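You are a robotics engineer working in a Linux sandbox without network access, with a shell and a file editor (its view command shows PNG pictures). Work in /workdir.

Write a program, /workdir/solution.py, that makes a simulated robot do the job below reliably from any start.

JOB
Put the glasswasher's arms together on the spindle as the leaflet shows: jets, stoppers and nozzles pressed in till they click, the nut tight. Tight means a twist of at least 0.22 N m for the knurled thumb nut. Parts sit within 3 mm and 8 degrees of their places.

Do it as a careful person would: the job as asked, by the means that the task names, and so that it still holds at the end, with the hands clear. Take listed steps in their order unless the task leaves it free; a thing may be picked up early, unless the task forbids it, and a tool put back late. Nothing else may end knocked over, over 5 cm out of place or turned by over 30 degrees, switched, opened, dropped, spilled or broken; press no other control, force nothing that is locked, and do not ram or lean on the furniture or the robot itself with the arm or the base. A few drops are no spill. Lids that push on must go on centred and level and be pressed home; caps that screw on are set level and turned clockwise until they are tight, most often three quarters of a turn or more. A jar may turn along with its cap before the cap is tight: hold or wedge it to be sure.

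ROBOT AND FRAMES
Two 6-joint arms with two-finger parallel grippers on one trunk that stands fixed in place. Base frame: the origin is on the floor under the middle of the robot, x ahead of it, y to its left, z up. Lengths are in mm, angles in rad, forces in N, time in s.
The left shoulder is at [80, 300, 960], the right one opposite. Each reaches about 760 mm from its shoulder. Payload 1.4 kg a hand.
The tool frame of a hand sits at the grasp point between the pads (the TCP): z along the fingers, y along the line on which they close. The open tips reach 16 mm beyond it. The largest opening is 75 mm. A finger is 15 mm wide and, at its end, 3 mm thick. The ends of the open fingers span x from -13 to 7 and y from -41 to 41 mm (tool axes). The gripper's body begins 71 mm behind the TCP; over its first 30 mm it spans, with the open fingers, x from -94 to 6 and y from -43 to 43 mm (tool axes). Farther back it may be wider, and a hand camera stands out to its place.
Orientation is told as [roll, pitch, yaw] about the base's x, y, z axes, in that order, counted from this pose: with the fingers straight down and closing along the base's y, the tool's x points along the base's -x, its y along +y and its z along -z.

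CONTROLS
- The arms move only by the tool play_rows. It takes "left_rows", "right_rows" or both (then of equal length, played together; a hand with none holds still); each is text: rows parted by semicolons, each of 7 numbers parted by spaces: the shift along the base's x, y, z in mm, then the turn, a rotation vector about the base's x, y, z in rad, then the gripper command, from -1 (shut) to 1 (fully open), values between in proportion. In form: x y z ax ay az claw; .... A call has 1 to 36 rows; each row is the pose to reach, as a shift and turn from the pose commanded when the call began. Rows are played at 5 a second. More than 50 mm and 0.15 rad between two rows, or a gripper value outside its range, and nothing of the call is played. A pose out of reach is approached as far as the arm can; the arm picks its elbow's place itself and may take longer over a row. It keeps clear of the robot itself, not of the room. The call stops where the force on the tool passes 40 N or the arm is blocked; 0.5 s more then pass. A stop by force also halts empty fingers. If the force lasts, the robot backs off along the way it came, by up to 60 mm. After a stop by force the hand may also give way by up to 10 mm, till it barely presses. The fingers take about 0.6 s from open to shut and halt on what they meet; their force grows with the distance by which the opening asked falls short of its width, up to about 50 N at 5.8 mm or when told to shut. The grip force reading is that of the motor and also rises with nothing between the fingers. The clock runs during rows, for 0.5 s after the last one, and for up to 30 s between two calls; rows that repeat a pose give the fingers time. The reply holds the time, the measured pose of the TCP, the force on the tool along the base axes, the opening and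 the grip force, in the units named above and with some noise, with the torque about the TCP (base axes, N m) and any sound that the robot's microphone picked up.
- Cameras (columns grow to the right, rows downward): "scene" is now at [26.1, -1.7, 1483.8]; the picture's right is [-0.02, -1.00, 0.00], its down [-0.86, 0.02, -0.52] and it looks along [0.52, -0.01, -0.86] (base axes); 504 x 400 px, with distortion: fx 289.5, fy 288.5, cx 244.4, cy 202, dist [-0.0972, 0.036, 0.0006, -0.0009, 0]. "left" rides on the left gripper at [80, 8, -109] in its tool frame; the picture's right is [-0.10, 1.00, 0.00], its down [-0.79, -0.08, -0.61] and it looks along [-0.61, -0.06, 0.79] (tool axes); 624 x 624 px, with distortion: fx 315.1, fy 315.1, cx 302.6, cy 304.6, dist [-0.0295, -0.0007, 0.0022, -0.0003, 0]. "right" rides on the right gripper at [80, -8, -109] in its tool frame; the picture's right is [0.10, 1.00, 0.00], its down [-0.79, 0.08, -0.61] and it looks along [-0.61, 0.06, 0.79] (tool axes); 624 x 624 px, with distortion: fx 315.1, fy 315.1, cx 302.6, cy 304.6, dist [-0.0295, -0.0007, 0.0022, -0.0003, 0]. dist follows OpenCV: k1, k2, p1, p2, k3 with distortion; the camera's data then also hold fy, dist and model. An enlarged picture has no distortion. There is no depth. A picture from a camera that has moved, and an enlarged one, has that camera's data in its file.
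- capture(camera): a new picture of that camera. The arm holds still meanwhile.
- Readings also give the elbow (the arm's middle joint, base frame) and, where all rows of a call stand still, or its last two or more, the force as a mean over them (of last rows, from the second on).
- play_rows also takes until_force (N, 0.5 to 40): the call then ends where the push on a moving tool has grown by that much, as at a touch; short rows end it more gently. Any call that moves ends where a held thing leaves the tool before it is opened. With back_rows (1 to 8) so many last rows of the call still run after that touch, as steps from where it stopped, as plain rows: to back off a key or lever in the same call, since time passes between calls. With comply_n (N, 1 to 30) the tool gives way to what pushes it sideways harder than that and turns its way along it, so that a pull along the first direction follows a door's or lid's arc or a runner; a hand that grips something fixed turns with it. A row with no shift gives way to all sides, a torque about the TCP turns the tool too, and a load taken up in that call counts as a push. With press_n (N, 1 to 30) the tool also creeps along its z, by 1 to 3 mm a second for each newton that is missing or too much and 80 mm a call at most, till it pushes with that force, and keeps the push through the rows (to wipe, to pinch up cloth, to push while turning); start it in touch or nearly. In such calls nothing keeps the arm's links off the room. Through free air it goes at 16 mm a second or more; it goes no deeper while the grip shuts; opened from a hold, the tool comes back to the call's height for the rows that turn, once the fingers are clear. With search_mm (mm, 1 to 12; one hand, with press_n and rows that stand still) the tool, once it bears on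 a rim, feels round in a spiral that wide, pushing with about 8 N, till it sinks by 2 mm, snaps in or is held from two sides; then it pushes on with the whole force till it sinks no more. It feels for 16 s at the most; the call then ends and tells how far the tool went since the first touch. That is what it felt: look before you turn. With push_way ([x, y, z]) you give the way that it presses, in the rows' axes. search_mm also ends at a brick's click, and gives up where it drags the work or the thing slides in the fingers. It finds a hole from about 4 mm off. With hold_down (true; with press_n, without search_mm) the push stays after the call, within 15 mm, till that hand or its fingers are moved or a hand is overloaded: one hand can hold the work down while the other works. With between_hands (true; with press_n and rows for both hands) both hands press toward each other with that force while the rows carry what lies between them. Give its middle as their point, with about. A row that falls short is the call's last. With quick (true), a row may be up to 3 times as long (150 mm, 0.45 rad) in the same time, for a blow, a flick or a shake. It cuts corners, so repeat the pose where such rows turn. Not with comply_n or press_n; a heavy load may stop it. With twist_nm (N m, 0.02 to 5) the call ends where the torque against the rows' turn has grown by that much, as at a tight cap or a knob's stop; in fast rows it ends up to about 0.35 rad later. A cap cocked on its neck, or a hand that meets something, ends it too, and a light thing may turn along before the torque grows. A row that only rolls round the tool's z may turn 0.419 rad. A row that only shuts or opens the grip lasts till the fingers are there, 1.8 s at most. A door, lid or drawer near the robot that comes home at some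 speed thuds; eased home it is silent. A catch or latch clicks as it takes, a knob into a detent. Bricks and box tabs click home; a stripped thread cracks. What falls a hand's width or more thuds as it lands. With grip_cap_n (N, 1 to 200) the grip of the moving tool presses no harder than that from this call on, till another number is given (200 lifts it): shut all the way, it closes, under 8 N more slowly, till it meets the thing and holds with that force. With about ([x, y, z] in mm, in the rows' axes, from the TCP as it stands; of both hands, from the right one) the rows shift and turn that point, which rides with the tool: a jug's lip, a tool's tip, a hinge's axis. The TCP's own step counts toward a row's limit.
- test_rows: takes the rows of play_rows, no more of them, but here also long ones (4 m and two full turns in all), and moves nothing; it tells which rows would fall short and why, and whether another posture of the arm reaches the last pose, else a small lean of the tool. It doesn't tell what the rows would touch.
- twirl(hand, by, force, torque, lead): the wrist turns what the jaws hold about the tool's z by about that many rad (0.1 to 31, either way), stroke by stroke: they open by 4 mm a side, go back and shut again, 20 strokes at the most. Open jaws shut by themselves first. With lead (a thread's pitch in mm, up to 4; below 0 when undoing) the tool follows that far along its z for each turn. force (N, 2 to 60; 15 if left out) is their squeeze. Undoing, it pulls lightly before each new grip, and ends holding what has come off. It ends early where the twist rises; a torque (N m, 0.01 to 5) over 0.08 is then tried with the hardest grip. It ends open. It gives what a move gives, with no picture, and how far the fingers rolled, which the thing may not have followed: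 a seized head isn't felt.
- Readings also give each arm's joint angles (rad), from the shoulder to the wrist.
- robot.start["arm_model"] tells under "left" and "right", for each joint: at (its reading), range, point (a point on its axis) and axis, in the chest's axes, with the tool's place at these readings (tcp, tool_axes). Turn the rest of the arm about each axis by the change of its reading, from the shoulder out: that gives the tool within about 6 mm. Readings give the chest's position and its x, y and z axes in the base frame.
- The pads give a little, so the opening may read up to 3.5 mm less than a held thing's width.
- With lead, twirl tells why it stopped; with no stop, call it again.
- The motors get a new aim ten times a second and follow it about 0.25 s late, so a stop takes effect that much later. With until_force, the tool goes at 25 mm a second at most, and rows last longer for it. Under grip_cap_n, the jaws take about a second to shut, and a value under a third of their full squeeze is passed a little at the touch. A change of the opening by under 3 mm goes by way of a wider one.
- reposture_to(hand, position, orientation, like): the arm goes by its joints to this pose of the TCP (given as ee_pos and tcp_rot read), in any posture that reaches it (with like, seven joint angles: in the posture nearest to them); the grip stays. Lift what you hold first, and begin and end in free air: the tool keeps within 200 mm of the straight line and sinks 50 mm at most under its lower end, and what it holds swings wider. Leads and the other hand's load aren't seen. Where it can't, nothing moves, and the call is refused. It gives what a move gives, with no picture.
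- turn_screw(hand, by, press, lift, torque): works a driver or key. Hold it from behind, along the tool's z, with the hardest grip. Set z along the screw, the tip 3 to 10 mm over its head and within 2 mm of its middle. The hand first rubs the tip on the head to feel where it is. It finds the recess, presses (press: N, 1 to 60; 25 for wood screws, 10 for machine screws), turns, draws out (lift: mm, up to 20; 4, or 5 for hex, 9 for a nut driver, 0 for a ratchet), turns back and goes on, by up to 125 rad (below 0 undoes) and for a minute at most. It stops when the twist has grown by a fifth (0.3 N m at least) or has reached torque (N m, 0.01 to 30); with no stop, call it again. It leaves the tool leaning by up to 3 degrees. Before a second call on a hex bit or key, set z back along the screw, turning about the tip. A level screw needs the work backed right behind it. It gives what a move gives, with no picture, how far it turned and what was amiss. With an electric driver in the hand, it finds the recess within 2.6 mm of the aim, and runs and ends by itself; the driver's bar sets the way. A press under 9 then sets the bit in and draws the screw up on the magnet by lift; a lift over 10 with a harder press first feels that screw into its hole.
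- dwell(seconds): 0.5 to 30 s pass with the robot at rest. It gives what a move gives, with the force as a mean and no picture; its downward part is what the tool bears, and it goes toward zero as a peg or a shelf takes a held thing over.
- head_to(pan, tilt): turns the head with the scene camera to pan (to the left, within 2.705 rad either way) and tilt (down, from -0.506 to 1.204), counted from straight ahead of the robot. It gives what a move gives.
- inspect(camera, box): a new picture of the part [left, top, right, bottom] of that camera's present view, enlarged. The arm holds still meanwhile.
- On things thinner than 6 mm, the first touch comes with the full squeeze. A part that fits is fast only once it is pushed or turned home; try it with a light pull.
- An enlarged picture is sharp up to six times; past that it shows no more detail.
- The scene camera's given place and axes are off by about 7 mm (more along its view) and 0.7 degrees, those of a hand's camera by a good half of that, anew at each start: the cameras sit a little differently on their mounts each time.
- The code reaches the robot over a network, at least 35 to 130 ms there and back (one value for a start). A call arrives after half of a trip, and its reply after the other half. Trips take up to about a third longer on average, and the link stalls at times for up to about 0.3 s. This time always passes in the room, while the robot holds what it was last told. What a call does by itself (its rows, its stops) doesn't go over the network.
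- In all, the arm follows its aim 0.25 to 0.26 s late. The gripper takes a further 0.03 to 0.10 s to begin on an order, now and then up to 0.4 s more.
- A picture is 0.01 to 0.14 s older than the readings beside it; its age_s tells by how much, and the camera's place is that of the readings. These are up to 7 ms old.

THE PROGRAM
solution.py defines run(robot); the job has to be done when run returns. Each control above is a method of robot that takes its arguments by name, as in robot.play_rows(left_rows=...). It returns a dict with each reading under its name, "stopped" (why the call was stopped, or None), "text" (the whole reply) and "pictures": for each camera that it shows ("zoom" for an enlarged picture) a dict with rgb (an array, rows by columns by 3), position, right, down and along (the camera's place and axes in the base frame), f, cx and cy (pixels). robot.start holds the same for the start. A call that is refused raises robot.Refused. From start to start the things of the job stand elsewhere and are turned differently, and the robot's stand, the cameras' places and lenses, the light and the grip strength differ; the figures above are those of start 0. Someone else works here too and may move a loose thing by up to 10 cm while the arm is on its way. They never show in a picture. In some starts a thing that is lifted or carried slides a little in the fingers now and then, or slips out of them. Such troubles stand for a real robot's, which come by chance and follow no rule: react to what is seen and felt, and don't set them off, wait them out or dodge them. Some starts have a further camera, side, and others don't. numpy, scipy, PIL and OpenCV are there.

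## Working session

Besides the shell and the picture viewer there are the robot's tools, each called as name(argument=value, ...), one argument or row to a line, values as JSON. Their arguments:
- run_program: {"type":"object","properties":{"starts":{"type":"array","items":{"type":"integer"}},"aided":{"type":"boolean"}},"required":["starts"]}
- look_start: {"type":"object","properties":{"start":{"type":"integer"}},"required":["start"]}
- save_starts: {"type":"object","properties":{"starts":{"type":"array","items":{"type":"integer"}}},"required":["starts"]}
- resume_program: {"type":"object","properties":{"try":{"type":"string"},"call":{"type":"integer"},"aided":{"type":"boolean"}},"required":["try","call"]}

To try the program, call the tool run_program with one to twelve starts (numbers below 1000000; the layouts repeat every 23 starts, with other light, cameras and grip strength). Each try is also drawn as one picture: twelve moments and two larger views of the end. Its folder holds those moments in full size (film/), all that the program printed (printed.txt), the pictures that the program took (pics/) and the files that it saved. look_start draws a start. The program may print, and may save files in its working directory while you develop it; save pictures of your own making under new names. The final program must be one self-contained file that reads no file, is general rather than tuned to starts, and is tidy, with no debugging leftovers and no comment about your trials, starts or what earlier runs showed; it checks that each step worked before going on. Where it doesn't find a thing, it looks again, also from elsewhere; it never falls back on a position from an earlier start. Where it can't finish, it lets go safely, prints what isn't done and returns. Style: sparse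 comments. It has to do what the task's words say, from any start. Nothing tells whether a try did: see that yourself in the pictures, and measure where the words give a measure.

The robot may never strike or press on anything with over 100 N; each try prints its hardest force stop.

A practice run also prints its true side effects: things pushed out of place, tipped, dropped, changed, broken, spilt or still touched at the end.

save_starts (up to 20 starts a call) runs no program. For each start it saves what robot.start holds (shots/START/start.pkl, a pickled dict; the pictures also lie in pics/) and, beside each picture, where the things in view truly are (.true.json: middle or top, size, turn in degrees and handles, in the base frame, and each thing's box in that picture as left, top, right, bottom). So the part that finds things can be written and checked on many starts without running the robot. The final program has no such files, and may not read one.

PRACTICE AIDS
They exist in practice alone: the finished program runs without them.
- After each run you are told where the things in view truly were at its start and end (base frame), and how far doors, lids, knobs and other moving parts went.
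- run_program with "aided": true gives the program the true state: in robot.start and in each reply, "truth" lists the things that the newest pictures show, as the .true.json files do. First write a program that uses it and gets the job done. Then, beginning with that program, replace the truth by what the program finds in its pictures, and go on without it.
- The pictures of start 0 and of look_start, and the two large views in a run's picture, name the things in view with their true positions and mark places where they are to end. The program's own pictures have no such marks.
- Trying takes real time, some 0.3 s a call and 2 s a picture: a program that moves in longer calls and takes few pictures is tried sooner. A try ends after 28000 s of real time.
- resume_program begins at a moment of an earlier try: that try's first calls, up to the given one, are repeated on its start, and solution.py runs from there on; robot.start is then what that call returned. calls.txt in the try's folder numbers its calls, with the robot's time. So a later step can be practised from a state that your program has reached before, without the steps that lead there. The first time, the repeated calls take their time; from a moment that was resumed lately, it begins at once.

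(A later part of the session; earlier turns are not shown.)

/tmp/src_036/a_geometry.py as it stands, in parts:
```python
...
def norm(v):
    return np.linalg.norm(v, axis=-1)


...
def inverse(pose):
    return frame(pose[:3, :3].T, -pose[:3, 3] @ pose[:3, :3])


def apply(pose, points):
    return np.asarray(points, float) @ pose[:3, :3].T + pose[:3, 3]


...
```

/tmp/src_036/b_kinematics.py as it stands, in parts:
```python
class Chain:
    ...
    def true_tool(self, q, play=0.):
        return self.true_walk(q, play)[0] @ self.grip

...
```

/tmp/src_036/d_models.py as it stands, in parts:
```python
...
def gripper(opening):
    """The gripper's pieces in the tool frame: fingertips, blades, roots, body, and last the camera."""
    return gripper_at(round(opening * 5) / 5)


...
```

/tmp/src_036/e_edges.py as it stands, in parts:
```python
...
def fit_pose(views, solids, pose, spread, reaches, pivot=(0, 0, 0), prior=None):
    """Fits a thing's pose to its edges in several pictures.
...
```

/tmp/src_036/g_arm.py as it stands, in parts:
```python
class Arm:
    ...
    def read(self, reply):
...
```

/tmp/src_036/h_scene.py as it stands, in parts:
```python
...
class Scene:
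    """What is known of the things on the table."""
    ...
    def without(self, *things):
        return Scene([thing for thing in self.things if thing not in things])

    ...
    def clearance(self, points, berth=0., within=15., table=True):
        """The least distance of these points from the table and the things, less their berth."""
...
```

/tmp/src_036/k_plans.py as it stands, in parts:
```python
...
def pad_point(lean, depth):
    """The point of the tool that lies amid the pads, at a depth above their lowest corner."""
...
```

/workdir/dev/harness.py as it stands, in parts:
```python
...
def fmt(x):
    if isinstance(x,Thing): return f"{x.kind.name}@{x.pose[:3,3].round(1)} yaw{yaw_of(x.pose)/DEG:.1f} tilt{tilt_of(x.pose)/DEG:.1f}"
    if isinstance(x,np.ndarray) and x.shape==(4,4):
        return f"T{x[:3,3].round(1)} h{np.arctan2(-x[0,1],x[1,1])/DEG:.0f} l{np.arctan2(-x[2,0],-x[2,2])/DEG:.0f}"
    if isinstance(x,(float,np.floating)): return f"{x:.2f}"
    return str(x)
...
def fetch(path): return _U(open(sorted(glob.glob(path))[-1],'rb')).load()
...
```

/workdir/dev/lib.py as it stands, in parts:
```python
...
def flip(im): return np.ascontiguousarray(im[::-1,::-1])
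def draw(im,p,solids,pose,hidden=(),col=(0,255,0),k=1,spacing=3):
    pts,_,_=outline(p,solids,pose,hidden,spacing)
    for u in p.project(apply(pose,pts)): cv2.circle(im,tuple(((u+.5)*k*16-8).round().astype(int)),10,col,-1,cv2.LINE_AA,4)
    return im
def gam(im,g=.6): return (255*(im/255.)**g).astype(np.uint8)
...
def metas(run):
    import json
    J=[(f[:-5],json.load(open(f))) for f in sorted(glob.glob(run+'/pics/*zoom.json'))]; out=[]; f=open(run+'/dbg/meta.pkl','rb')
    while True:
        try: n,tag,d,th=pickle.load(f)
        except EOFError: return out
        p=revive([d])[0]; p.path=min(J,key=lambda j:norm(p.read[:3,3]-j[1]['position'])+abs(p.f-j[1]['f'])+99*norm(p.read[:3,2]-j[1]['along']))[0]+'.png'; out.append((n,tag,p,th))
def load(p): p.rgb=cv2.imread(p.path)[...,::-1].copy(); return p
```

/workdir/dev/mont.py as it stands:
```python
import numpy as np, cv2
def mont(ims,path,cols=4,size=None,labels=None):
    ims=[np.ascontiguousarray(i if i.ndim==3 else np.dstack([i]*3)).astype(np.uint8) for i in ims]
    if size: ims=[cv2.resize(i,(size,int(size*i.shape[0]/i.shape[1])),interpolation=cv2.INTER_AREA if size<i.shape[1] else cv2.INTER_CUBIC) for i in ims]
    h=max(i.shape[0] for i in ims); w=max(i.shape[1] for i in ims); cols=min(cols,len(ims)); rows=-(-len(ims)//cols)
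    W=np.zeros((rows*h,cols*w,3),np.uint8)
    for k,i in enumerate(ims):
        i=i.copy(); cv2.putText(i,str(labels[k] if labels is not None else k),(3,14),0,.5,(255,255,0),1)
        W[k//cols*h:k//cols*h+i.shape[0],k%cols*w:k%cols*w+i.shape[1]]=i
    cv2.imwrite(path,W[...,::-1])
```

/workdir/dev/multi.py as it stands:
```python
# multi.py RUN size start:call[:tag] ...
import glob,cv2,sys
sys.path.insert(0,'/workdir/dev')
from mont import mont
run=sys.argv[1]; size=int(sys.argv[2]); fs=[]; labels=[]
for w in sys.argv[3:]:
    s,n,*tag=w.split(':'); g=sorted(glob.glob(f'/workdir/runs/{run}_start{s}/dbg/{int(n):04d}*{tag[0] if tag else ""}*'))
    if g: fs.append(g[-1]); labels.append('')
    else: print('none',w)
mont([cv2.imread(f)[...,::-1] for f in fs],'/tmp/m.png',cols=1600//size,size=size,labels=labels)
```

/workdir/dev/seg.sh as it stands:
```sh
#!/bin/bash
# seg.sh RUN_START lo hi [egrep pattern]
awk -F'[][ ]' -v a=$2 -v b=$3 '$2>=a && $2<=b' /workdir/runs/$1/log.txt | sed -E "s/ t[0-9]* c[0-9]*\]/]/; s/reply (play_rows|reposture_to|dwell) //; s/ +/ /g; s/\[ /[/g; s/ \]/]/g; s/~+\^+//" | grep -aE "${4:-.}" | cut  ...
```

View /tmp/m.png

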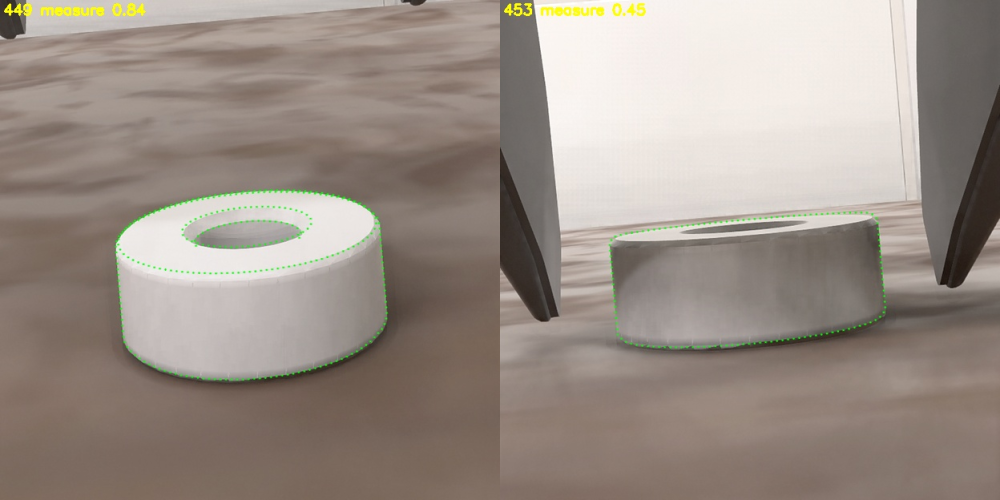

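```bash
cd /workdir && for s in 0 1 2 4 7 9 11 15 17; do echo "== $s"; grep -a -B2 -A1 "!! trouble" runs/036_start$s/log.txt | grep -av "stage\|^--\|other\|!! trouble\|at grasp" | sed -E "s/ t[0-9]* c[0-9]*\]/]/; s/ +/ /g; s/\[ /[/g; s/ \]/]/g" | grep -av "out of reach\|strokes" | cut -c1-135 | awk -v s=$s 's!=7 || NR<9'; done | head -150
```

```text
== 0
[85] measure wash arm@[496.8 152.6 740.1] yaw8.2 tilt0.1 0.22 [-0.01 -0.09 -0.07] [-0. 0.02 -0.04] False
[85] !! recover Missing wash arm@[496.8 152.6 740.1] yaw8.2 tilt0.1
[430] twist -60.00 [-1.01 1.08 0.93] F [-2.17 -1.51 1.33]
== 1
[619] measure nozzle@[383.9 -325.2 739.9] yaw-0.0 tilt0.0 0.00 [0. 0. 0.] [0. 0. 0.] False
[619] !! recover Missing nozzle@[383.9 -325.2 739.9] yaw-0.0 tilt0.0
[746] carry T[428.7 45.6 862.5] h105 l-1 drop 0.00
[747] reply play_rows {'stopped': 'stopped in row 18 (right hand): the held thing left the tool; the commanded pose is now the measured
[747] !! recover Missing nozzle@[497.6 -128.7 830.2] yaw114.7 tilt12.1
[786] wider 0.23 0.43
[786] hold nozzle 0.43 [0.76 0.29 1.39] [8.92 17.63 0.75]
[786] !! recover Trouble no way to put it down
[853] closed 12.50 51.80 width 14.00
[855] hold nozzle 0.84 [0.53 0.85 0.56] [-1.14 -1.09 -0.27]
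[855] !! recover Trouble no way to put it down
== 2
[102] wider 0.53 0.87
[102] hold blue jet 0.87 [1.41 -0.95 -0.5] [7.45 -11.09 0.33]
[102] !! recover Trouble no way to put it down
[329] relay blue jet@[351.6 145.4 744.9] yaw138.9 tilt89.6 None None
[329] relay blue jet@[351.6 145.4 744.9] yaw138.9 tilt89.6 None None
[329] !! recover Missing blue jet@[351.6 145.4 744.9] yaw138.9 tilt89.6
[415] measure stopper@[352.2 156. 750.4] yaw-140.0 tilt90.0 0.12 [-0.91 -0.12 -0.1] [-0.36 0.4 2.25] False
[415] !! recover Missing stopper@[352.2 156. 750.4] yaw-140.0 tilt90.0
[459] measure stopper@[330. -200.6 750.4] yaw-90.0 tilt90.0 0.21 [-2.99 1.16 -0.32] [0.03 0.07 5.94] False
[459] !! recover Missing stopper@[330. -200.6 750.4] yaw-90.0 tilt90.0
[581] closed 33.40 50.90 width 34.00
[583] hold rinse arm 0.81 [0.16 0.07 -0.21] [-0.12 0.12 0.04]
[583] !! recover Trouble no way to put it down
== 4
[87] measure blue jet@[604. 3.7 740.5] yaw-0.0 tilt0.0 0.01 [0.03 0.15 -0.05] [-0. 0. 0.] False
[87] !! recover Missing blue jet@[604. 3.7 740.5] yaw-0.0 tilt0.0
[399] measure stopper@[600.9 -495.4 749.5] yaw-59.5 tilt88.0 0.24 [-1.69 -0.95 0.23] [-0.79 -0.37 -2.29] False
[399] !! recover Missing stopper@[600.9 -495.4 749.5] yaw-59.5 tilt88.0
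[535] twist -51.43 [2.52 1.76 2.17] F [-3.43 -2.31 1.25]
== 7
[172] wider 0.34 0.85
[172] hold blue jet 0.85 [-0.88 0.32 0.27] [-10.75 0.78 0.59]
[172] !! recover Trouble no way to put it down
[293] wider 0.47 0.87
[293] hold yellow jet 0.87 [-0.34 0.32 -0.35] [10.38 0.32 0.2]
[293] !! recover Trouble no way to put it down
[453] measure bush@[746.9 376.2 739.] yaw-0.0 tilt0.6 0.45 [-0.1 0.13 -0.05] [-0.29 0.3 0.] False
[453] !! recover Missing bush@[746.9 376.2 739.] yaw-0.0 tilt0.6
== 9
[154] closed 14.10 49.90 width 16.00
[155] reply play_rows {'stopped': 'stopped in row 12 (right hand): the held thing left the tool; the commanded pose is now the measured
[155] !! recover Missing blue jet@[485.8 -622. 778.8] yaw0.0 tilt0.3
[228] measure yellow jet@[358.6 44.2 739.9] yaw0.0 tilt0.0 0.00 [0. 0. 0.] [0. 0. 0.] False
[228] !! recover Missing yellow jet@[358.6 44.2 739.9] yaw0.0 tilt0.0
[313] relay blue jet@[644.6 -161.2 745.3] yaw-0.0 tilt0.0 None None
[313] relay blue jet@[644.6 -161.2 745.3] yaw-0.0 tilt0.0 None None
[313] !! recover Missing blue jet@[644.6 -161.2 745.3] yaw-0.0 tilt0.0
[333] relay blue jet@[645.2 -160.8 744.8] yaw0.0 tilt0.0 None None
[333] relay blue jet@[645.2 -160.8 744.8] yaw0.0 tilt0.0 None None
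[333] !! recover Missing blue jet@[645.2 -160.8 744.8] yaw0.0 tilt0.0
[354] relay blue jet@[645. -160.7 744.6] yaw0.0 tilt0.0 None None
[354] relay blue jet@[645. -160.7 744.6] yaw0.0 tilt0.0 None None
[354] !! recover Missing blue jet@[645. -160.7 744.6] yaw0.0 tilt0.0
[375] relay blue jet@[646.4 -158.9 765.2] yaw0.0 tilt180.0 None None
[375] relay blue jet@[646.4 -158.9 765.2] yaw0.0 tilt180.0 None None
[375] !! recover Missing blue jet@[646.4 -158.9 765.2] yaw0.0 tilt180.0
== 11
[387] carry T[546.9 -1.3 859.] h-30 l31 drop 0.00
[388] reply play_rows {'stopped': 'stopped in row 8 (left hand): the held thing left the tool; the commanded pose is now the measured o
[388] !! recover Missing bush@[510.5 409.9 828.8] yaw-9.1 tilt0.5
[457] twist -34.29 [-0.26 -0.26 0.97] F [-4.69 1.9 1.34]
== 15
[100] measure yellow jet@[540.6 -101.2 747.8] yaw93.1 tilt90.6 0.03 [-0.36 -0.19 -0.09] [-0.16 -0.01 1.82] False
[100] !! recover Missing yellow jet@[540.6 -101.2 747.8] yaw93.1 tilt90.6
[136] measure nut@[671.6 -34.9 742.] yaw-0.0 tilt0.4 0.75 [12.52 5.44 -0.17] [-0.3 0.55 -0.] True
[137] closed 0.00 37.80 width 35.60
[137] !! recover Missing nut@[684.1 -29.5 741.8] yaw-0.0 tilt0.2
[158] grip right nut@[680.4 -27.9 740.7] yaw-0.0 tilt0.0 T[675.4 -32.9 762.] h45 l52 open 49.60 lift [0. 0. 40.]
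[163] reply play_rows {'stopped': 'stopped in row 25 (right hand): the arm was blocked; the commanded pose is now the measured one', 's
[163] !! recover Trouble stopped on the way
[170] measure nut@[680.4 -27.9 740.7] yaw-0.0 tilt0.0 0.84 [12.28 5.12 1.11] [0.48 -0.37 -0.] True
[188] wider 0.55 0.84
[188] hold nut 0.84 [-1.38 0.6 -1.69] [-11.9 2.72 1.55]
[188] !! recover Trouble no way to put it down
[212] measure nut@[694.6 -22.7 742.] yaw0.0 tilt0.6 0.86 [1.6 0.05 -1.64] [-0.75 0.54 0.] True
[213] closed 0.10 34.90 width 35.60
[213] !! recover Missing nut@[696.2 -22.6 740.4] yaw-0.0 tilt0.5
[322] grip right blue jet@[618.8 -72.2 740.1] yaw-0.0 tilt0.1 T[613.9 -75. 765.9] h30 l30 open 30.00 lift [-8.07 -4.66 38.77]
[328] measure blue jet@[618.8 -72.2 740.1] yaw-0.0 tilt0.1 0.77 [4.05 2.6 2.2] [0.07 0.04 -0.] True
[333] measure blue jet@[622.8 -69.6 742.3] yaw-0.0 tilt0.1 0.13 [2.41 -2.76 0.91] [0.02 0.03 0.] False
[333] !! recover Missing blue jet@[622.8 -69.6 742.3] yaw-0.0 tilt0.1
[354] grip right blue jet@[618.9 -72.3 740.3] yaw-0.0 tilt0.0 T[614.1 -75.1 766.1] h30 l30 open 30.00 lift [-8.07 -4.66 38.77]
[360] measure blue jet@[618.9 -72.3 740.3] yaw-0.0 tilt0.0 0.80 [4.4 2.58 2.26] [0.11 0.03 -0.] True
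[665] relay nut@[703.4 -10.3 740.7] yaw-0.0 tilt0.1 None None
[665] relay nut@[703.4 -10.3 740.7] yaw-0.0 tilt0.1 None None
[665] !! recover Missing nut@[703.4 -10.3 740.7] yaw-0.0 tilt0.1
[689] relay nut@[703.5 -10.2 741.] yaw-0.0 tilt0.1 None None
[689] relay nut@[703.5 -10.2 741.] yaw-0.0 tilt0.1 None None
[689] !! recover Missing nut@[703.5 -10.2 741.] yaw-0.0 tilt0.1
[710] relay nut@[703.8 -10. 741.1] yaw-0.0 tilt0.1 None None
[710] relay nut@[703.8 -10. 741.1] yaw-0.0 tilt0.1 None None
[710] !! recover Missing nut@[703.8 -10. 741.1] yaw-0.0 tilt0.1
[731] relay nut@[703.8 -9.8 740.7] yaw0.0 tilt0.1 None None
[731] relay nut@[703.8 -9.8 740.7] yaw0.0 tilt0.1 None None
[731] !! recover Missing nut@[703.8 -9.8 740.7] yaw0.0 tilt0.1
== 17
[306] carry T[533. 152.4 815.6] h45 l45 drop 0.00
[307] reply play_rows {'stopped': 'stopped in row 11 (right hand): the held thing left the tool; the commanded pose is now the measured
[307] !! recover Missing stopper@[649.2 -157.4 894.4] yaw12.7 tilt1.6
[398] measure sleeve@[637.1 147.1 740.3] yaw-0.0 tilt0.1 0.16 [0.05 0.14 0.07] [-0.03 -0.01 0.] False
[398] !! recover Missing sleeve@[637.1 147.1 740.3] yaw-0.0 tilt0.1
[436] measure sleeve@[684.6 162.7 738.8] yaw0.0 tilt0.0 0.77 [0.45 -0.36 0.21] [0.04 0.19 -0.] True
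[436] !! recover Trouble the hand does not settle
[468] closed 13.50 59.30 width 13.40
[470] hold rinse arm 0.88 [0.12 0.01 -1.92] [-0.92 -0.87 0.06]
[470] !! recover Trouble no way to put it down
[984] hold nozzle 0.78 [0.32 0.11 -0.67] [-0.19 -0.27 -0.06]
[984] aim 0.69 [0.23 0.12 -0.33]
[986] !! recover Trouble it does not go in
```

```bash
cd /workdir && W=150 dev/seg.sh 036_start15 0 60 "fingers|level|second|nut|found (blue|yellow)"; W=150 dev/seg.sh 036_start15 88 232 | grep -v "stage\|line_up\|recover" | head -70
```

```text
[55] fingers right 13 0.91 [0.13 -0.11 -2.22 0. 0. -0.]
[55] fingers left 13 0.93 [0.52 -0.89 -1.38 0. 0. -0.]
[55] levelling [-0. -0. -0.79] [-0.06 0.13 0.]
[55] found blue jet@[635.2 -337.5 740.1] yaw0.0 tilt0.0 0.83
[55] found blue jet@[459.7 -120.6 740.3] yaw0.0 tilt0.0 0.81
[55] found blue jet@[618.8 -72.2 740.1] yaw-0.0 tilt0.1 0.80
[55] found blue jet@[527.6 134.5 752.6] yaw108.0 tilt90.5 0.78
[55] found yellow jet@[395.9 -194. 740.1] yaw-0.0 tilt0.0 0.84
[55] found yellow jet@[540.6 -101.2 747.8] yaw93.1 tilt90.6 0.76
[55] found nut@[669.9 -36.1 740.6] yaw0.0 tilt0.0 0.77
[55] second find nut@[669.9 -36.1 740.6] yaw0.0 tilt0.0 0.78 stopper@[589.5 -399.6 739.5] yaw0.0 tilt0.0 0.80 stopper@[383.8 -305. 739.7] yaw-0.0 tilt
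[89] hold blue jet 0.93 [-0.28 0.15 -0.5] [-0.06 -0.12 -0.01]
[90] lower 8.00 [0.37 -0.89 8.46] [-0.19 -0.21 -0.09] F [-0.26 -0.14 1.18]
[91] lower -1.50 [-0.2 -0.33 -0.51] [-0.06 -0.02 -0.17] F [-0.36 -0.06 4.3]
[94] measure blue jet@[366.9 -23.2 748.] yaw-40.0 tilt90.0 0.99 [-0.61 0.89 -0.27] [-0.39 -0.41 -0.31] True
[94] relay yellow jet@[540.6 -101.2 747.8] yaw93.1 tilt90.6 T[383.1 186.8 748.] h-140 l90 2.80
[94] grip right yellow jet@[540.6 -101.2 747.8] yaw93.1 tilt90.6 T[542.2 -117.6 758.7] h96 l22 open 22.00 lift [0. 0. 40.]
[100] other 0.03 0.02
[100] other 0.03 0.03
[100] measure yellow jet@[540.6 -101.2 747.8] yaw93.1 tilt90.6 0.03 [-0.36 -0.19 -0.09] [-0.16 -0.01 1.82] False
[100] !! trouble Missing(<<run_path>.Thing object at 0x7f8842acd310>) 
[121] review yellow jet@[619. -139.4 748.1] yaw5.3 tilt90.1 0.75 lacking []
[121] relay nut@[669.9 -36.1 740.6] yaw0.0 tilt0.0 T[375. 180. 740.] h-0 l-180 2.24
[121] grip right nut@[669.9 -36.1 740.6] yaw0.0 tilt0.0 T[663.8 -39.7 762.9] h30 l45 open 49.60 lift [-11.93 -6.89 37.26]
[127] measure nut@[669.9 -36.1 740.6] yaw0.0 tilt0.0 0.85 [1.7 1.19 1.41] [0.27 -0.31 -0.] True
[135] at grasp [0.45 0.66 1.51] [0.18 0.05 0.33]
[136] other 0.54 0.75
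[136] measure nut@[671.6 -34.9 742.] yaw-0.0 tilt0.4 0.75 [12.52 5.44 -0.17] [-0.3 0.55 -0.] True
[137] closed 0.00 37.80 width 35.60
[137] !! trouble Missing(<<run_path>.Thing object at 0x7f88428eb4d0>) 
[158] review nut@[680.4 -27.9 740.7] yaw-0.0 tilt0.0 0.75 lacking []
[158] relay nut@[680.4 -27.9 740.7] yaw-0.0 tilt0.0 T[435. 195. 740.] h-0 l-180 3.33
[158] grip right nut@[680.4 -27.9 740.7] yaw-0.0 tilt0.0 T[675.4 -32.9 762.] h45 l52 open 49.60 lift [0. 0. 40.]
[163] {'stopped': 'stopped in row 25 (right hand): the arm was blocked; the commanded pose is now the measured one', 'stopped in row 25 (right hand)':
[163] !! trouble Trouble('stopped on the way') 
[167] relay nut@[680.4 -27.9 740.7] yaw-0.0 tilt0.0 T[435. 195. 740.] h-0 l-180 3.33
[167] grip right nut@[680.4 -27.9 740.7] yaw-0.0 tilt0.0 T[675.4 -32.9 762.] h45 l52 open 49.60 lift [0. 0. 40.]
[170] other 0.36 0.84
[170] measure nut@[680.4 -27.9 740.7] yaw-0.0 tilt0.0 0.84 [12.28 5.12 1.11] [0.48 -0.37 -0.] True
[170] !! trouble Trouble('it lies otherwise') 
[172] relay nut@[692.7 -22.7 741.8] yaw-0.0 tilt0.6 None None
[172] relay nut@[692.7 -22.7 741.8] yaw-0.0 tilt0.6 T[435. 195. 740.] h-0 l-180 3.71
[172] grip right nut@[692.7 -22.7 741.8] yaw-0.0 tilt0.6 T[685.5 -24.4 762.9] h-0 l52 open 49.60 lift [0. 0. 40.]
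[175] measure nut@[692.7 -22.7 741.8] yaw-0.0 tilt0.6 0.86 [-1.52 1.12 -0.6] [-0.12 -0.52 -0.] True
[184] at grasp [0.16 0.42 -1.87] [-0.05 0.25 0.11]
[185] measure nut@[691.1 -21.6 741.2] yaw-0.0 tilt1.0 0.85 [0.15 -0.18 -1.23] [-0.18 0.85 0.] True
[186] closed 35.30 50.70 width 35.60
[188] wider 0.55 0.84
[188] hold nut 0.84 [-1.38 0.6 -1.69] [-11.9 2.72 1.55]
[188] !! trouble Trouble('no way to put it down') 
[190] carry T[684.4 -23.9 761.3] h0 l55 drop 10.00
[192] hold nut 0.88 [0.16 -0.06 -0.71] [-0.22 0.59 0.11]
[193] lower 18.00 [2.36 2.03 31.76] [0.61 -0.81 0.38] F [-5.86 -2.45 0.32]
[194] lower 8.50 [2.79 2.24 19.29] [0.74 -0.84 0.52] F [-5.67 -2.46 0.72]
[195] lower 5.00 [2.44 0.46 13.77] [0.17 -0.56 -0.01] F [-6.67 -3.49 0.61]
[198] measure nut@[691.3 -21.8 740.] yaw0.0 tilt0.2 0.81 [0.72 0.01 1.34] [0.05 0.47 -0.] True
[198] relay nut@[692. -21.8 741.3] yaw0.0 tilt0.5 None None
[198] relay nut@[692. -21.8 741.3] yaw0.0 tilt0.5 T[435. 195. 740.] h-0 l-180 4.29
[198] grip right nut@[692. -21.8 741.3] yaw0.0 tilt0.5 T[683.9 -27.9 762.4] h45 l52 open 49.60 lift [0. 0. 40.]
[201] measure nut@[692. -21.8 741.3] yaw0.0 tilt0.5 0.82 [2.54 -0.87 0.76] [0.29 -0.47 -0.] True
[211] at grasp [-1.64 -0.47 -2.8] [0.07 0.3 -0.12]
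[212] measure nut@[694.6 -22.7 742.] yaw0.0 tilt0.6 0.86 [1.6 0.05 -1.64] [-0.75 0.54 0.] True
[213] closed 0.10 34.90 width 35.60
[213] !! trouble Missing(<<run_path>.Thing object at 0x7f88427874d0>) 
```

```bash
cd /workdir && W=170 dev/seg.sh 036_start15 121 137 "stage"; W=170 dev/seg.sh 036_start15 201 213 "stage";  python3 dev/multi.py 036 420 15:127 15:136 15:170 15:185 15:188 15:212 2>&1 | tail -3
```

```text
[128] stage 0.55 [-2.2 -1.45 3.63]
[129] stage 0.20 [3.95 1.01 7.47]
[130] stage 0 [-0.52 -1.2 5.61]
[202] stage 0.55 [4.93 2.19 13.38]
[203] stage 0.20 [5.61 2.43 10.84]
[204] stage 0 [-1.63 -0.53 -1.9]
```

View /tmp/m.png

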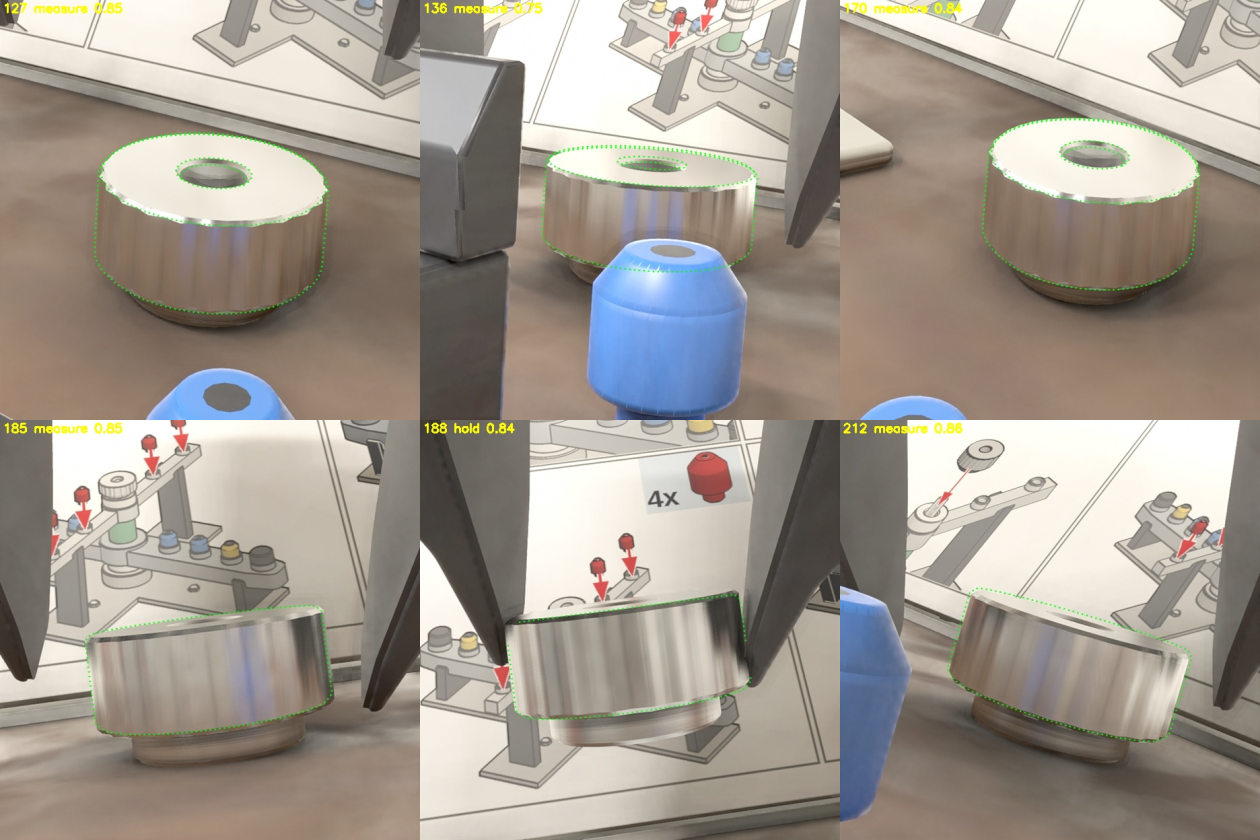

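```bash
cd /workdir && grep -a "^\[163 " runs/036_start15/log.txt | cut -c1-900; sed -n '128,138p;160,166p' runs/036_start15/calls.txt | cut -c1-200; python3 - <<'E'
import json,glob
T={}
for g in glob.glob('/workdir/shots/15/pics/*.true.json'):
    for t in json.load(open(g))['things']: T[t['name'],tuple(t['centre'])]=t
for k,t in T.items(): print(k,t['yaw'],t['tilt'])
E
cat runs/036_start15/printed.txt | tail -20 | cut -c1-400
```

```text
[163 t441 c205]   reply play_rows {'stopped': 'stopped in row 25 (right hand): the arm was blocked; the commanded pose is now the measured one', 'stopped in row 25 (right hand)': 'the arm was blocked; the commanded pose is now the measured one'}
[163 t441 c205] !! trouble Trouble('stopped on the way') ~~~~~~~~~~~^^^^^^^^^^^^^^^^^^^^^^^^^^^^^^^^^^^^^^^^^^^
[163 t441 c205] !! recover Trouble stopped on the way
128 347.4 s play_rows
129 349.6 s play_rows
130 351.8 s play_rows
131 354.0 s play_rows
132 356.0 s play_rows
133 358.0 s play_rows
134 360.2 s play_rows
135 362.2 s play_rows
136 362.3 s inspect
137 366.0 s play_rows
138 367.7 s play_rows
160 432.5 s play_rows
161 433.3 s reposture_to
162 434.3 s dwell
163 440.7 s play_rows
164 441.5 s reposture_to
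165 442.6 s dwell
166 444.2 s play_rows
('plastic wash arm', (527.0, 254.0, 753.0)) -6.0 0
('spacer sleeve', (471.0, 491.0, 755.0)) -122.0 0
('steel rinse arm', (523.0, 358.0, 751.0)) 0.0 0
('bearing bush', (438.0, 116.0, 746.0)) -148.0 0
('bearing bush', (620.0, 417.0, 746.0)) 81.0 0
('knurled thumb nut', (657.0, -40.0, 749.0)) 51.0 0
('yellow wash jet', (529.0, -115.0, 748.0)) -176.0 90
('blue wash jet', (606.0, -76.0, 751.0)) 130.0 0
('blue wash jet', (447.0, -124.0, 751.0)) -161.0 0
('blue wash jet', (519.0, 120.0, 753.0)) 19.0 90
('yellow wash jet', (383.0, -197.0, 751.0)) 80.0 0
('end stopper', (576.0, -403.0, 749.0)) -64.0 0
('end stopper', (371.0, -308.0, 749.0)) -27.0 0
('red rinse nozzle', (497.0, -102.0, 751.0)) -110.0 0
('red rinse nozzle', (395.0, -128.0, 751.0)) 158.0 0
('red rinse nozzle', (648.0, -193.0, 751.0)) 165.0 0
```

```bash
cd /workdir && cat > /tmp/t2.py <<'E'
exec(open('/workdir/dev/lib.py').read())
job=fetch('runs/036_start15/keep/0121_step.pkl')
print(fmt(job.stand))
L=pickle.load(open('runs/036_start15/lags.pkl','rb'))
hand=job.hands[0] if job.hands[0].side=='right' else job.hands[1]
nut=job.scene.of(NUT)[0]
others=job.scene.without(nut)
for k,(side,start,motors,way,lag,step,free,ah,be) in enumerate(L):
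    if side!='right': continue
    t=hand.chain.true_tool(motors)
    if norm(t[:2,3]-[675,-35])<35 and t[2,3]<830:
        rooms=sorted((hand.clearance(Scene([o]),t,49.6,motors,table=False),o.kind.name) for o in job.scene.things)[:3]
        print(k,fmt(t),'q2 %.2f'%motors[2],'way',way.astype(int),'lag',(lag*1000).round(),[(round(r,1),n) for r,n in rooms],'table %.1f'%hand.clearance(Scene([]),t,49.6))
E
python3 /tmp/t2.py | head -50
```

```text
stand@[557.4  53.9 740. ] yaw0.2 tilt0.0
62 T[649.  -43.3 800.3] h30 l45 q2 0.76 way [ 1  1 -1 -1 -1  1] lag [  4.  24. -20. -20. -12.  13.] [(np.float64(15.0), 'blue jet'), (np.float64(15.0), 'blue jet'), (np.float64(15.0), 'blue jet')] table 15.0
63 T[657.4 -45.6 788.2] h30 l44 q2 0.64 way [-1  1 -1  1  0  0] lag [ -6.  33. -20.  -9.  -4.   1.] [(np.float64(15.0), 'blue jet'), (np.float64(15.0), 'blue jet'), (np.float64(15.0), 'blue jet')] table 15.0
64 T[666.1 -37.4 778.8] h30 l46 q2 0.50 way [ 1  1 -1  0  0  0] lag [  6.  15.  26. -23.  -2.   0.] [(np.float64(2.4), 'stand'), (np.float64(8.0), 'nut'), (np.float64(15.0), 'blue jet')] table 15.0
65 T[664.1 -38.2 769.6] h30 l45 q2 0.49 way [ 1  1 -1  1  0  0] lag [  6.  45. -45.  14.  -1.  -0.] [(np.float64(1.0), 'stand'), (np.float64(5.8), 'nut'), (np.float64(15.0), 'blue jet')] table 13.7
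66 T[668.2 -36.3 767.7] h30 l46 q2 0.45 way [ 1  1 -1  0  0  0] lag [ 7. 26. -6.  6. -0. -0.] [(np.float64(-0.2), 'stand'), (np.float64(6.3), 'nut'), (np.float64(12.5), 'nozzle')] table 11.9
67 T[660.9 -38.  762.2] h30 l44 q2 0.50 way [ 1 -1  1  1  0  0] lag [  6.  -5. -23.  17.  -3.  -0.] [(np.float64(0.9), 'stand'), (np.float64(4.0), 'nut'), (np.float64(11.0), 'nozzle')] table 6.1
68 T[662.4 -38.4 759.4] h30 l44 q2 0.43 way [ 0  1 -1  1  0  0] lag [  1.   7.  22. -13.  -2.   1.] [(np.float64(1.2), 'stand'), (np.float64(5.1), 'nut'), (np.float64(8.9), 'nozzle')] table 3.3
69 T[662.1 -39.5 760.3] h30 l45 q2 0.52 way [ 0 -1  1 -1  0  0] lag [  1.  11. -42.  11.  -2.  -1.] [(np.float64(2.0), 'stand'), (np.float64(5.9), 'nut'), (np.float64(8.3), 'nozzle')] table 4.3
70 T[666.  -38.6 765.5] h30 l45 q2 0.44 way [ 0  1 -1  1  0  0] lag [ 1.  4. 15.  1. -1.  2.] [(np.float64(1.3), 'stand'), (np.float64(6.8), 'nut'), (np.float64(12.5), 'nozzle')] table 9.6
71 T[669.1 -37.6 767.2] h30 l46 q2 0.48 way [0 0 0 0 0 0] lag [ -0.   7. -20.  30.  -4.  -2.] [(np.float64(0.7), 'stand'), (np.float64(6.1), 'nut'), (np.float64(11.4), 'nozzle')] table 11.5
72 T[657.2 -42.4 807.2] h30 l46 q2 0.73 way [ 0 -1  1 -1  0  0] lag [  0.  15. -25.  23.   1.   3.] [(np.float64(15.0), 'blue jet'), (np.float64(15.0), 'blue jet'), (np.float64(15.0), 'blue jet')] table 15.0
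82 T[679.9 -26.9 817. ] h45 l54 q2 0.46 way [ 1  1 -1 -1 -1  1] lag [0. 0. 0. 0. 0. 0.] [(np.float64(15.0), 'blue jet'), (np.float64(15.0), 'blue jet'), (np.float64(15.0), 'blue jet')] table 15.0
83 T[679.8 -27.6 813.4] h45 l53 q2 0.44 way [ 0 -1  0 -1  0  0] lag [  1. -37.  24. -26.   0.   1.] [(np.float64(15.0), 'blue jet'), (np.float64(15.0), 'blue jet'), (np.float64(15.0), 'blue jet')] table 15.0
84 T[674.3 -33.2 828.1] h45 l53 q2 0.61 way [-1 -1  1 -1  0  0] lag [ -6. -10. -29.  17.  -1.  -1.] [(np.float64(15.0), 'blue jet'), (np.float64(15.0), 'blue jet'), (np.float64(15.0), 'blue jet')] table 15.0
85 T[676.6 -34.4 811.5] h45 l52 q2 0.49 way [-1  1 -1  1  0 -1] lag [-5. 25. -1. -7. -1. -9.] [(np.float64(15.0), 'blue jet'), (np.float64(15.0), 'blue jet'), (np.float64(15.0), 'blue jet')] table 15.0
86 T[676.  -34.3 808.5] h45 l52 q2 0.48 way [0 0 0 0 0 0] lag [  0. -11.  16. -10.   1.   0.] [(np.float64(15.0), 'blue jet'), (np.float64(15.0), 'blue jet'), (np.float64(15.0), 'blue jet')] table 15.0
87 T[668.8 -37.8 823.4] h45 l52 q2 0.65 way [-1 -1  1 -1  0  0] lag [ -5.  -1. -41.  23.  -1.   0.] [(np.float64(15.0), 'blue jet'), (np.float64(15.0), 'blue jet'), (np.float64(15.0), 'blue jet')] table 15.0
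88 T[681.  -22.4 798.9] h-0 l51 q2 0.56 way [ 1  1  1 -1  1  1] lag [  3.  22.  -2. -20.  14.  11.] [(np.float64(15.0), 'blue jet'), (np.float64(15.0), 'blue jet'), (np.float64(15.0), 'blue jet')] table 15.0
89 T[679.6 -23.5 779.5] h0 l51 q2 0.59 way [ 0  1  1 -1  0  0] lag [  1.  19.   6. -31.   3.   2.] [(np.float64(2.9), 'nut'), (np.float64(15.0), 'blue jet'), (np.float64(15.0), 'blue jet')] table 15.0
90 T[685.3 -20.9 775.5] h0 l52 q2 0.57 way [ 0  1 -1 -1  0  0] lag [  0.  21.   4. -26.   0.  -0.] [(np.float64(2.8), 'nut'), (np.float64(13.7), 'stand'), (np.float64(15.0), 'blue jet')] table 15.0
91 T[681.8 -22.8 760.1] h0 l52 q2 0.59 way [ 0  1  1 -1  0  0] lag [  0.  27. -10. -14.  -0.   1.] [(np.float64(-6.2), 'nut'), (np.float64(0.1), 'stand'), (np.float64(15.0), 'blue jet')] table -0.2
92 T[682.6 -22.2 760. ] h0 l52 q2 0.57 way [ 0  1 -1  1  0  0] lag [-1. 17. -2.  7. -2.  1.] [(np.float64(-6.3), 'nut'), (np.float64(0.1), 'stand'), (np.float64(15.0), 'blue jet')] table -0.2
93 T[682.2 -21.9 760.6] h0 l52 q2 0.59 way [ 0 -1  1 -1  0  0] lag [ -1.  -7.  -3. -13.  -0.  -1.] [(np.float64(-6.3), 'nut'), (np.float64(0.3), 'stand'), (np.float64(15.0), 'blue jet')] table 0.3
94 T[681.9 -22.7 760.1] h0 l52 q2 0.59 way [ 0  1 -1  1  0  0] lag [  1.  24. -20.  15.  -0.   1.] [(np.float64(-6.2), 'nut'), (np.float64(0.2), 'stand'), (np.float64(15.0), 'blue jet')] table -0.2
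95 T[684.  -22.1 759.9] h0 l52 q2 0.53 way [ 0  1 -1  1  0  0] lag [ 1.  2. 21. -6.  0.  1.] [(np.float64(-6.2), 'nut'), (np.float64(-0.1), 'stand'), (np.float64(15.0), 'blue jet')] table -0.4
96 T[682.3 -22.8 760.3] h0 l52 q2 0.58 way [ 0 -1  1 -1  0  0] lag [ -0.  -6.  -1. -11.   0.  -1.] [(np.float64(-6.0), 'nut'), (np.float64(0.3), 'stand'), (np.float64(15.0), 'blue jet')] table 0.0
97 T[683.7 -22.2 760.2] h0 l52 q2 0.54 way [ 0  1 -1  1  0  0] lag [-1. -8. 14. -4. -3.  0.] [(np.float64(-6.1), 'nut'), (np.float64(0.3), 'stand'), (np.float64(15.0), 'blue jet')] table -0.1
98 T[685.9 -20.9 796.1] h0 l52 q2 0.53 way [ 0 -1 -1  1  0  0] lag [  0. -29.   5.  26.   1.   2.] [(np.float64(14.7), 'stand'), (np.float64(15.0), 'blue jet'), (np.float64(15.0), 'blue jet')] table 15.0
99 T[687.  -20.9 795.9] h0 l52 q2 0.50 way [0 0 0 0 0 0] lag [  1. -18.  27. -12.   0.   1.] [(np.float64(14.7), 'stand'), (np.float64(15.0), 'blue jet'), (np.float64(15.0), 'blue jet')] table 15.0
100 T[691.6 -18.5 827.5] h1 l54 q2 0.44 way [ 0 -1 -1  1  0  0] lag [  0. -23.   7.  30.   1.  -0.] [(np.float64(15.0), 'blue jet'), (np.float64(15.0), 'blue jet'), (np.float64(15.0), 'blue jet')] table 15.0
101 T[688.7 -20.3 812.8] h1 l57 q2 0.75 way [ 1 -1  1 -1  1 -1] lag [  7.  30. -27.  27.  19. -10.] [(np.float64(15.0), 'blue jet'), (np.float64(15.0), 'blue jet'), (np.float64(15.0), 'blue jet')] table 15.0
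102 T[687.  -23.6 793.8] h1 l56 q2 0.75 way [-1  1 -1 -1 -1 -1] lag [ -7.  34. -24. -12. -15. -12.] [(np.float64(15.0), 'blue jet'), (np.float64(15.0), 'blue jet'), (np.float64(15.0), 'blue jet')] table 15.0
103 T[687.2 -23.5 780.5] h1 l56 q2 0.75 way [-1  1 -1 -1 -1  0] lag [ -6.  36. -28.  -3. -11.   1.] [(np.float64(8.7), 'stand'), (np.float64(8.7), 'nut'), (np.float64(15.0), 'blue jet')] table 13.7
104 T[685.7 -22.1 775.3] h0 l56 q2 0.73 way [ 1  1 -1  1  1  0] lag [  7.  30. -15.  13.  15.   0.] [(np.float64(3.6), 'nut'), (np.float64(4.4), 'stand'), (np.float64(15.0), 'blue jet')] table 9.4
105 T[678.6 -25.9 774.6] h-0 l54 q2 0.76 way [ 0 -1  1  1  0  0] lag [  1. -35. -12.  18.   1.   2.] [(np.float64(0.8), 'nut'), (np.float64(9.4), 'stand'), (np.float64(15.0), 'blue jet')] table 14.1
106 T[684.  -30.4 804.2] h45 l52 q2 0.62 way [-1  1  1 -1 -1 -1] lag [ -4.  22.  14. -25. -12. -12.] [(np.float64(15.0), 'blue jet'), (np.float64(15.0), 'blue jet'), (np.float64(15.0), 'blue jet')] table 15.0
107 T[692.  -28.5 798.2] h44 l54 q2 0.59 way [-1  1 -1 -1  0  0] lag [ -5.  35. -20.  -1.  -1.  -3.] [(np.float64(15.0), 'blue jet'), (np.float64(15.0), 'blue jet'), (np.float64(15.0), 'blue jet')] table 15.0
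108 T[692.3 -27.8 781.5] h44 l53 q2 0.54 way [ 0  1 -1 -1  0  0] lag [ -1.  16.  25. -25.  -0.   1.] [(np.float64(12.7), 'nut'), (np.float64(13.5), 'yellow jet'), (np.float64(15.0), 'blue jet')] table 15.0
109 T[685.  -30.3 760.8] h45 l52 q2 0.59 way [ 0  1  1 -1  0  0] lag [ -0.  26.  -0. -15.   2.   2.] [(np.float64(-0.4), 'nut'), (np.float64(2.8), 'yellow jet'), (np.float64(5.2), 'rack')] table 0.6
110 T[686.6 -29.3 760.6] h45 l52 q2 0.55 way [ 0  1 -1  1  0  0] lag [-0.  6. 12. -1.  1. -0.] [(np.float64(-0.4), 'nut'), (np.float64(1.2), 'yellow jet'), (np.float64(6.2), 'rack')] table 0.4
111 T[684.4 -29.9 759.5] h45 l52 q2 0.61 way [ 0 -1  1 -1  0  0] lag [  1. -15. -13.  -4.   4.  -0.] [(np.float64(0.3), 'nut'), (np.float64(2.3), 'yellow jet'), (np.float64(5.5), 'rack')] table -0.6
112 T[685.1 -29.8 759.3] h45 l52 q2 0.58 way [ 0  1 -1  1  0  0] lag [  0.   7. -20.  17.   0.   1.] [(np.float64(-0.2), 'nut'), (np.float64(1.7), 'yellow jet'), (np.float64(5.6), 'rack')] table -0.9
113 T[687.9 -29.  760.8] h45 l52 q2 0.52 way [ 0 -1 -1 -1  0  0] lag [  1. -48.  35. -37.   1.  -1.] [(np.float64(-0.8), 'nut'), (np.float64(0.1), 'yellow jet'), (np.float64(6.5), 'rack')] table 0.7
114 T[685.  -30.2 759.6] h45 l52 q2 0.60 way [ 0 -1  1 -1  0  0] lag [  0. -35.  -9. -17.   1.   0.] [(np.float64(-0.4), 'nut'), (np.float64(2.0), 'yellow jet'), (np.float64(5.3), 'rack')] table -0.5
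115 T[685.6 -29.7 759.7] h45 l52 q2 0.58 way [ 0  1 -1  1  0  0] lag [  0.   2. -18.  16.   2.   1.] [(np.float64(-0.4), 'nut'), (np.float64(1.4), 'yellow jet'), (np.float64(5.7), 'rack')] table -0.4
116 T[685.2 -30.1 760.7] h45 l52 q2 0.60 way [ 0 -1  1 -1  0  0] lag [ -0. -31.  -9. -10.  -3.  -1.] [(np.float64(-0.4), 'nut'), (np.float64(2.3), 'yellow jet'), (np.float64(5.6), 'rack')] table 0.5
117 T[685.6 -30.5 765.4] h45 l52 q2 0.63 way [0 0 0 0 0 0] lag [  0.  -7. -17.   6.   1.   2.] [(np.float64(0.1), 'nut'), (np.float64(4.6), 'yellow jet'), (np.float64(5.3), 'rack')] table 5.1
118 T[684.3 -30.2 804. ] h45 l52 q2 0.63 way [ 0 -1 -1  1  0  0] lag [  0. -38. -16.  13.   3.   0.] [(np.float64(15.0), 'blue jet'), (np.float64(15.0), 'blue jet'), (np.float64(15.0), 'blue jet')] table 15.0
```

```bash
cd /workdir && cat > /tmp/t3.py <<'E'
exec(open('/workdir/dev/lib.py').read())
M=metas('runs/036_start15'); ims=[]
for n,tag,p,th in M:
    if n in(136,185,201,212):
        p=load(p); p.blocked=None; im=gam(p.rgb,.7).copy()
        draw(im,p,NUT.solids,th[0][1]); draw(im,p,gripper(p.opening)[:4],p.tool,col=(255,0,0),spacing=6)
        view=(p,[(gripper(p.opening)[:-2],p.tool)])
        cov=np.diag([15,15,15,.03,.03,.001])**2
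        best,share,_=fit_pose([view],NUT.solids,th[0][1],cov,(2,1.2,.8,.6),NUT.centre)
        print(n,p.opening,fmt(p.tool),'nut in tool',apply(inverse(p.tool),apply(th[0][1],NUT.centre)),'free fit',apply(inverse(p.tool),apply(best,NUT.centre)),best[:3,3],share,'pinch',pad_point(52*DEG,8))
        ims.append(flip(im))
cv2.imwrite('/tmp/m.png',np.vstack([np.hstack(ims[:2]),np.hstack(ims[2:])])[...,::-1])
E
python3 /tmp/t3.py
```

```text
136 50.2 T[665.9 -37.9 765.8] h30 l45 nut in tool [-3.6  -1.99 24.74] free fit [-4.26 -1.96 25.81] [685.28 -28.95 741.54] 0.5700686435062963 pinch [0.92 0.   9.5 ]
185 49.9 T[684.  -22.8 760.5] h0 l52 nut in tool [ 4.51 -1.44 12.78] free fit [ 4.35 -1.4  13.08] [691.59 -21.77 739.9 ] 0.8537997221435768 pinch [0.92 0.   9.5 ]
201 49.0 T[683.5 -28.9 804.8] h45 l52 nut in tool [34.32  7.58 42.56] free fit [34.02  7.63 43.4 ] [695.24 -22.04 741.75] 0.8514734191768613 pinch [0.92 0.   9.5 ]
212 49.0 T[684.8 -29.3 760.4] h45 l52 nut in tool [ 1.03 -1.02 17.2 ] free fit [-0.06 -0.83 19.59] [697.79 -20.97 739.77] 0.7764529772243317 pinch [0.92 0.   9.5 ]
```

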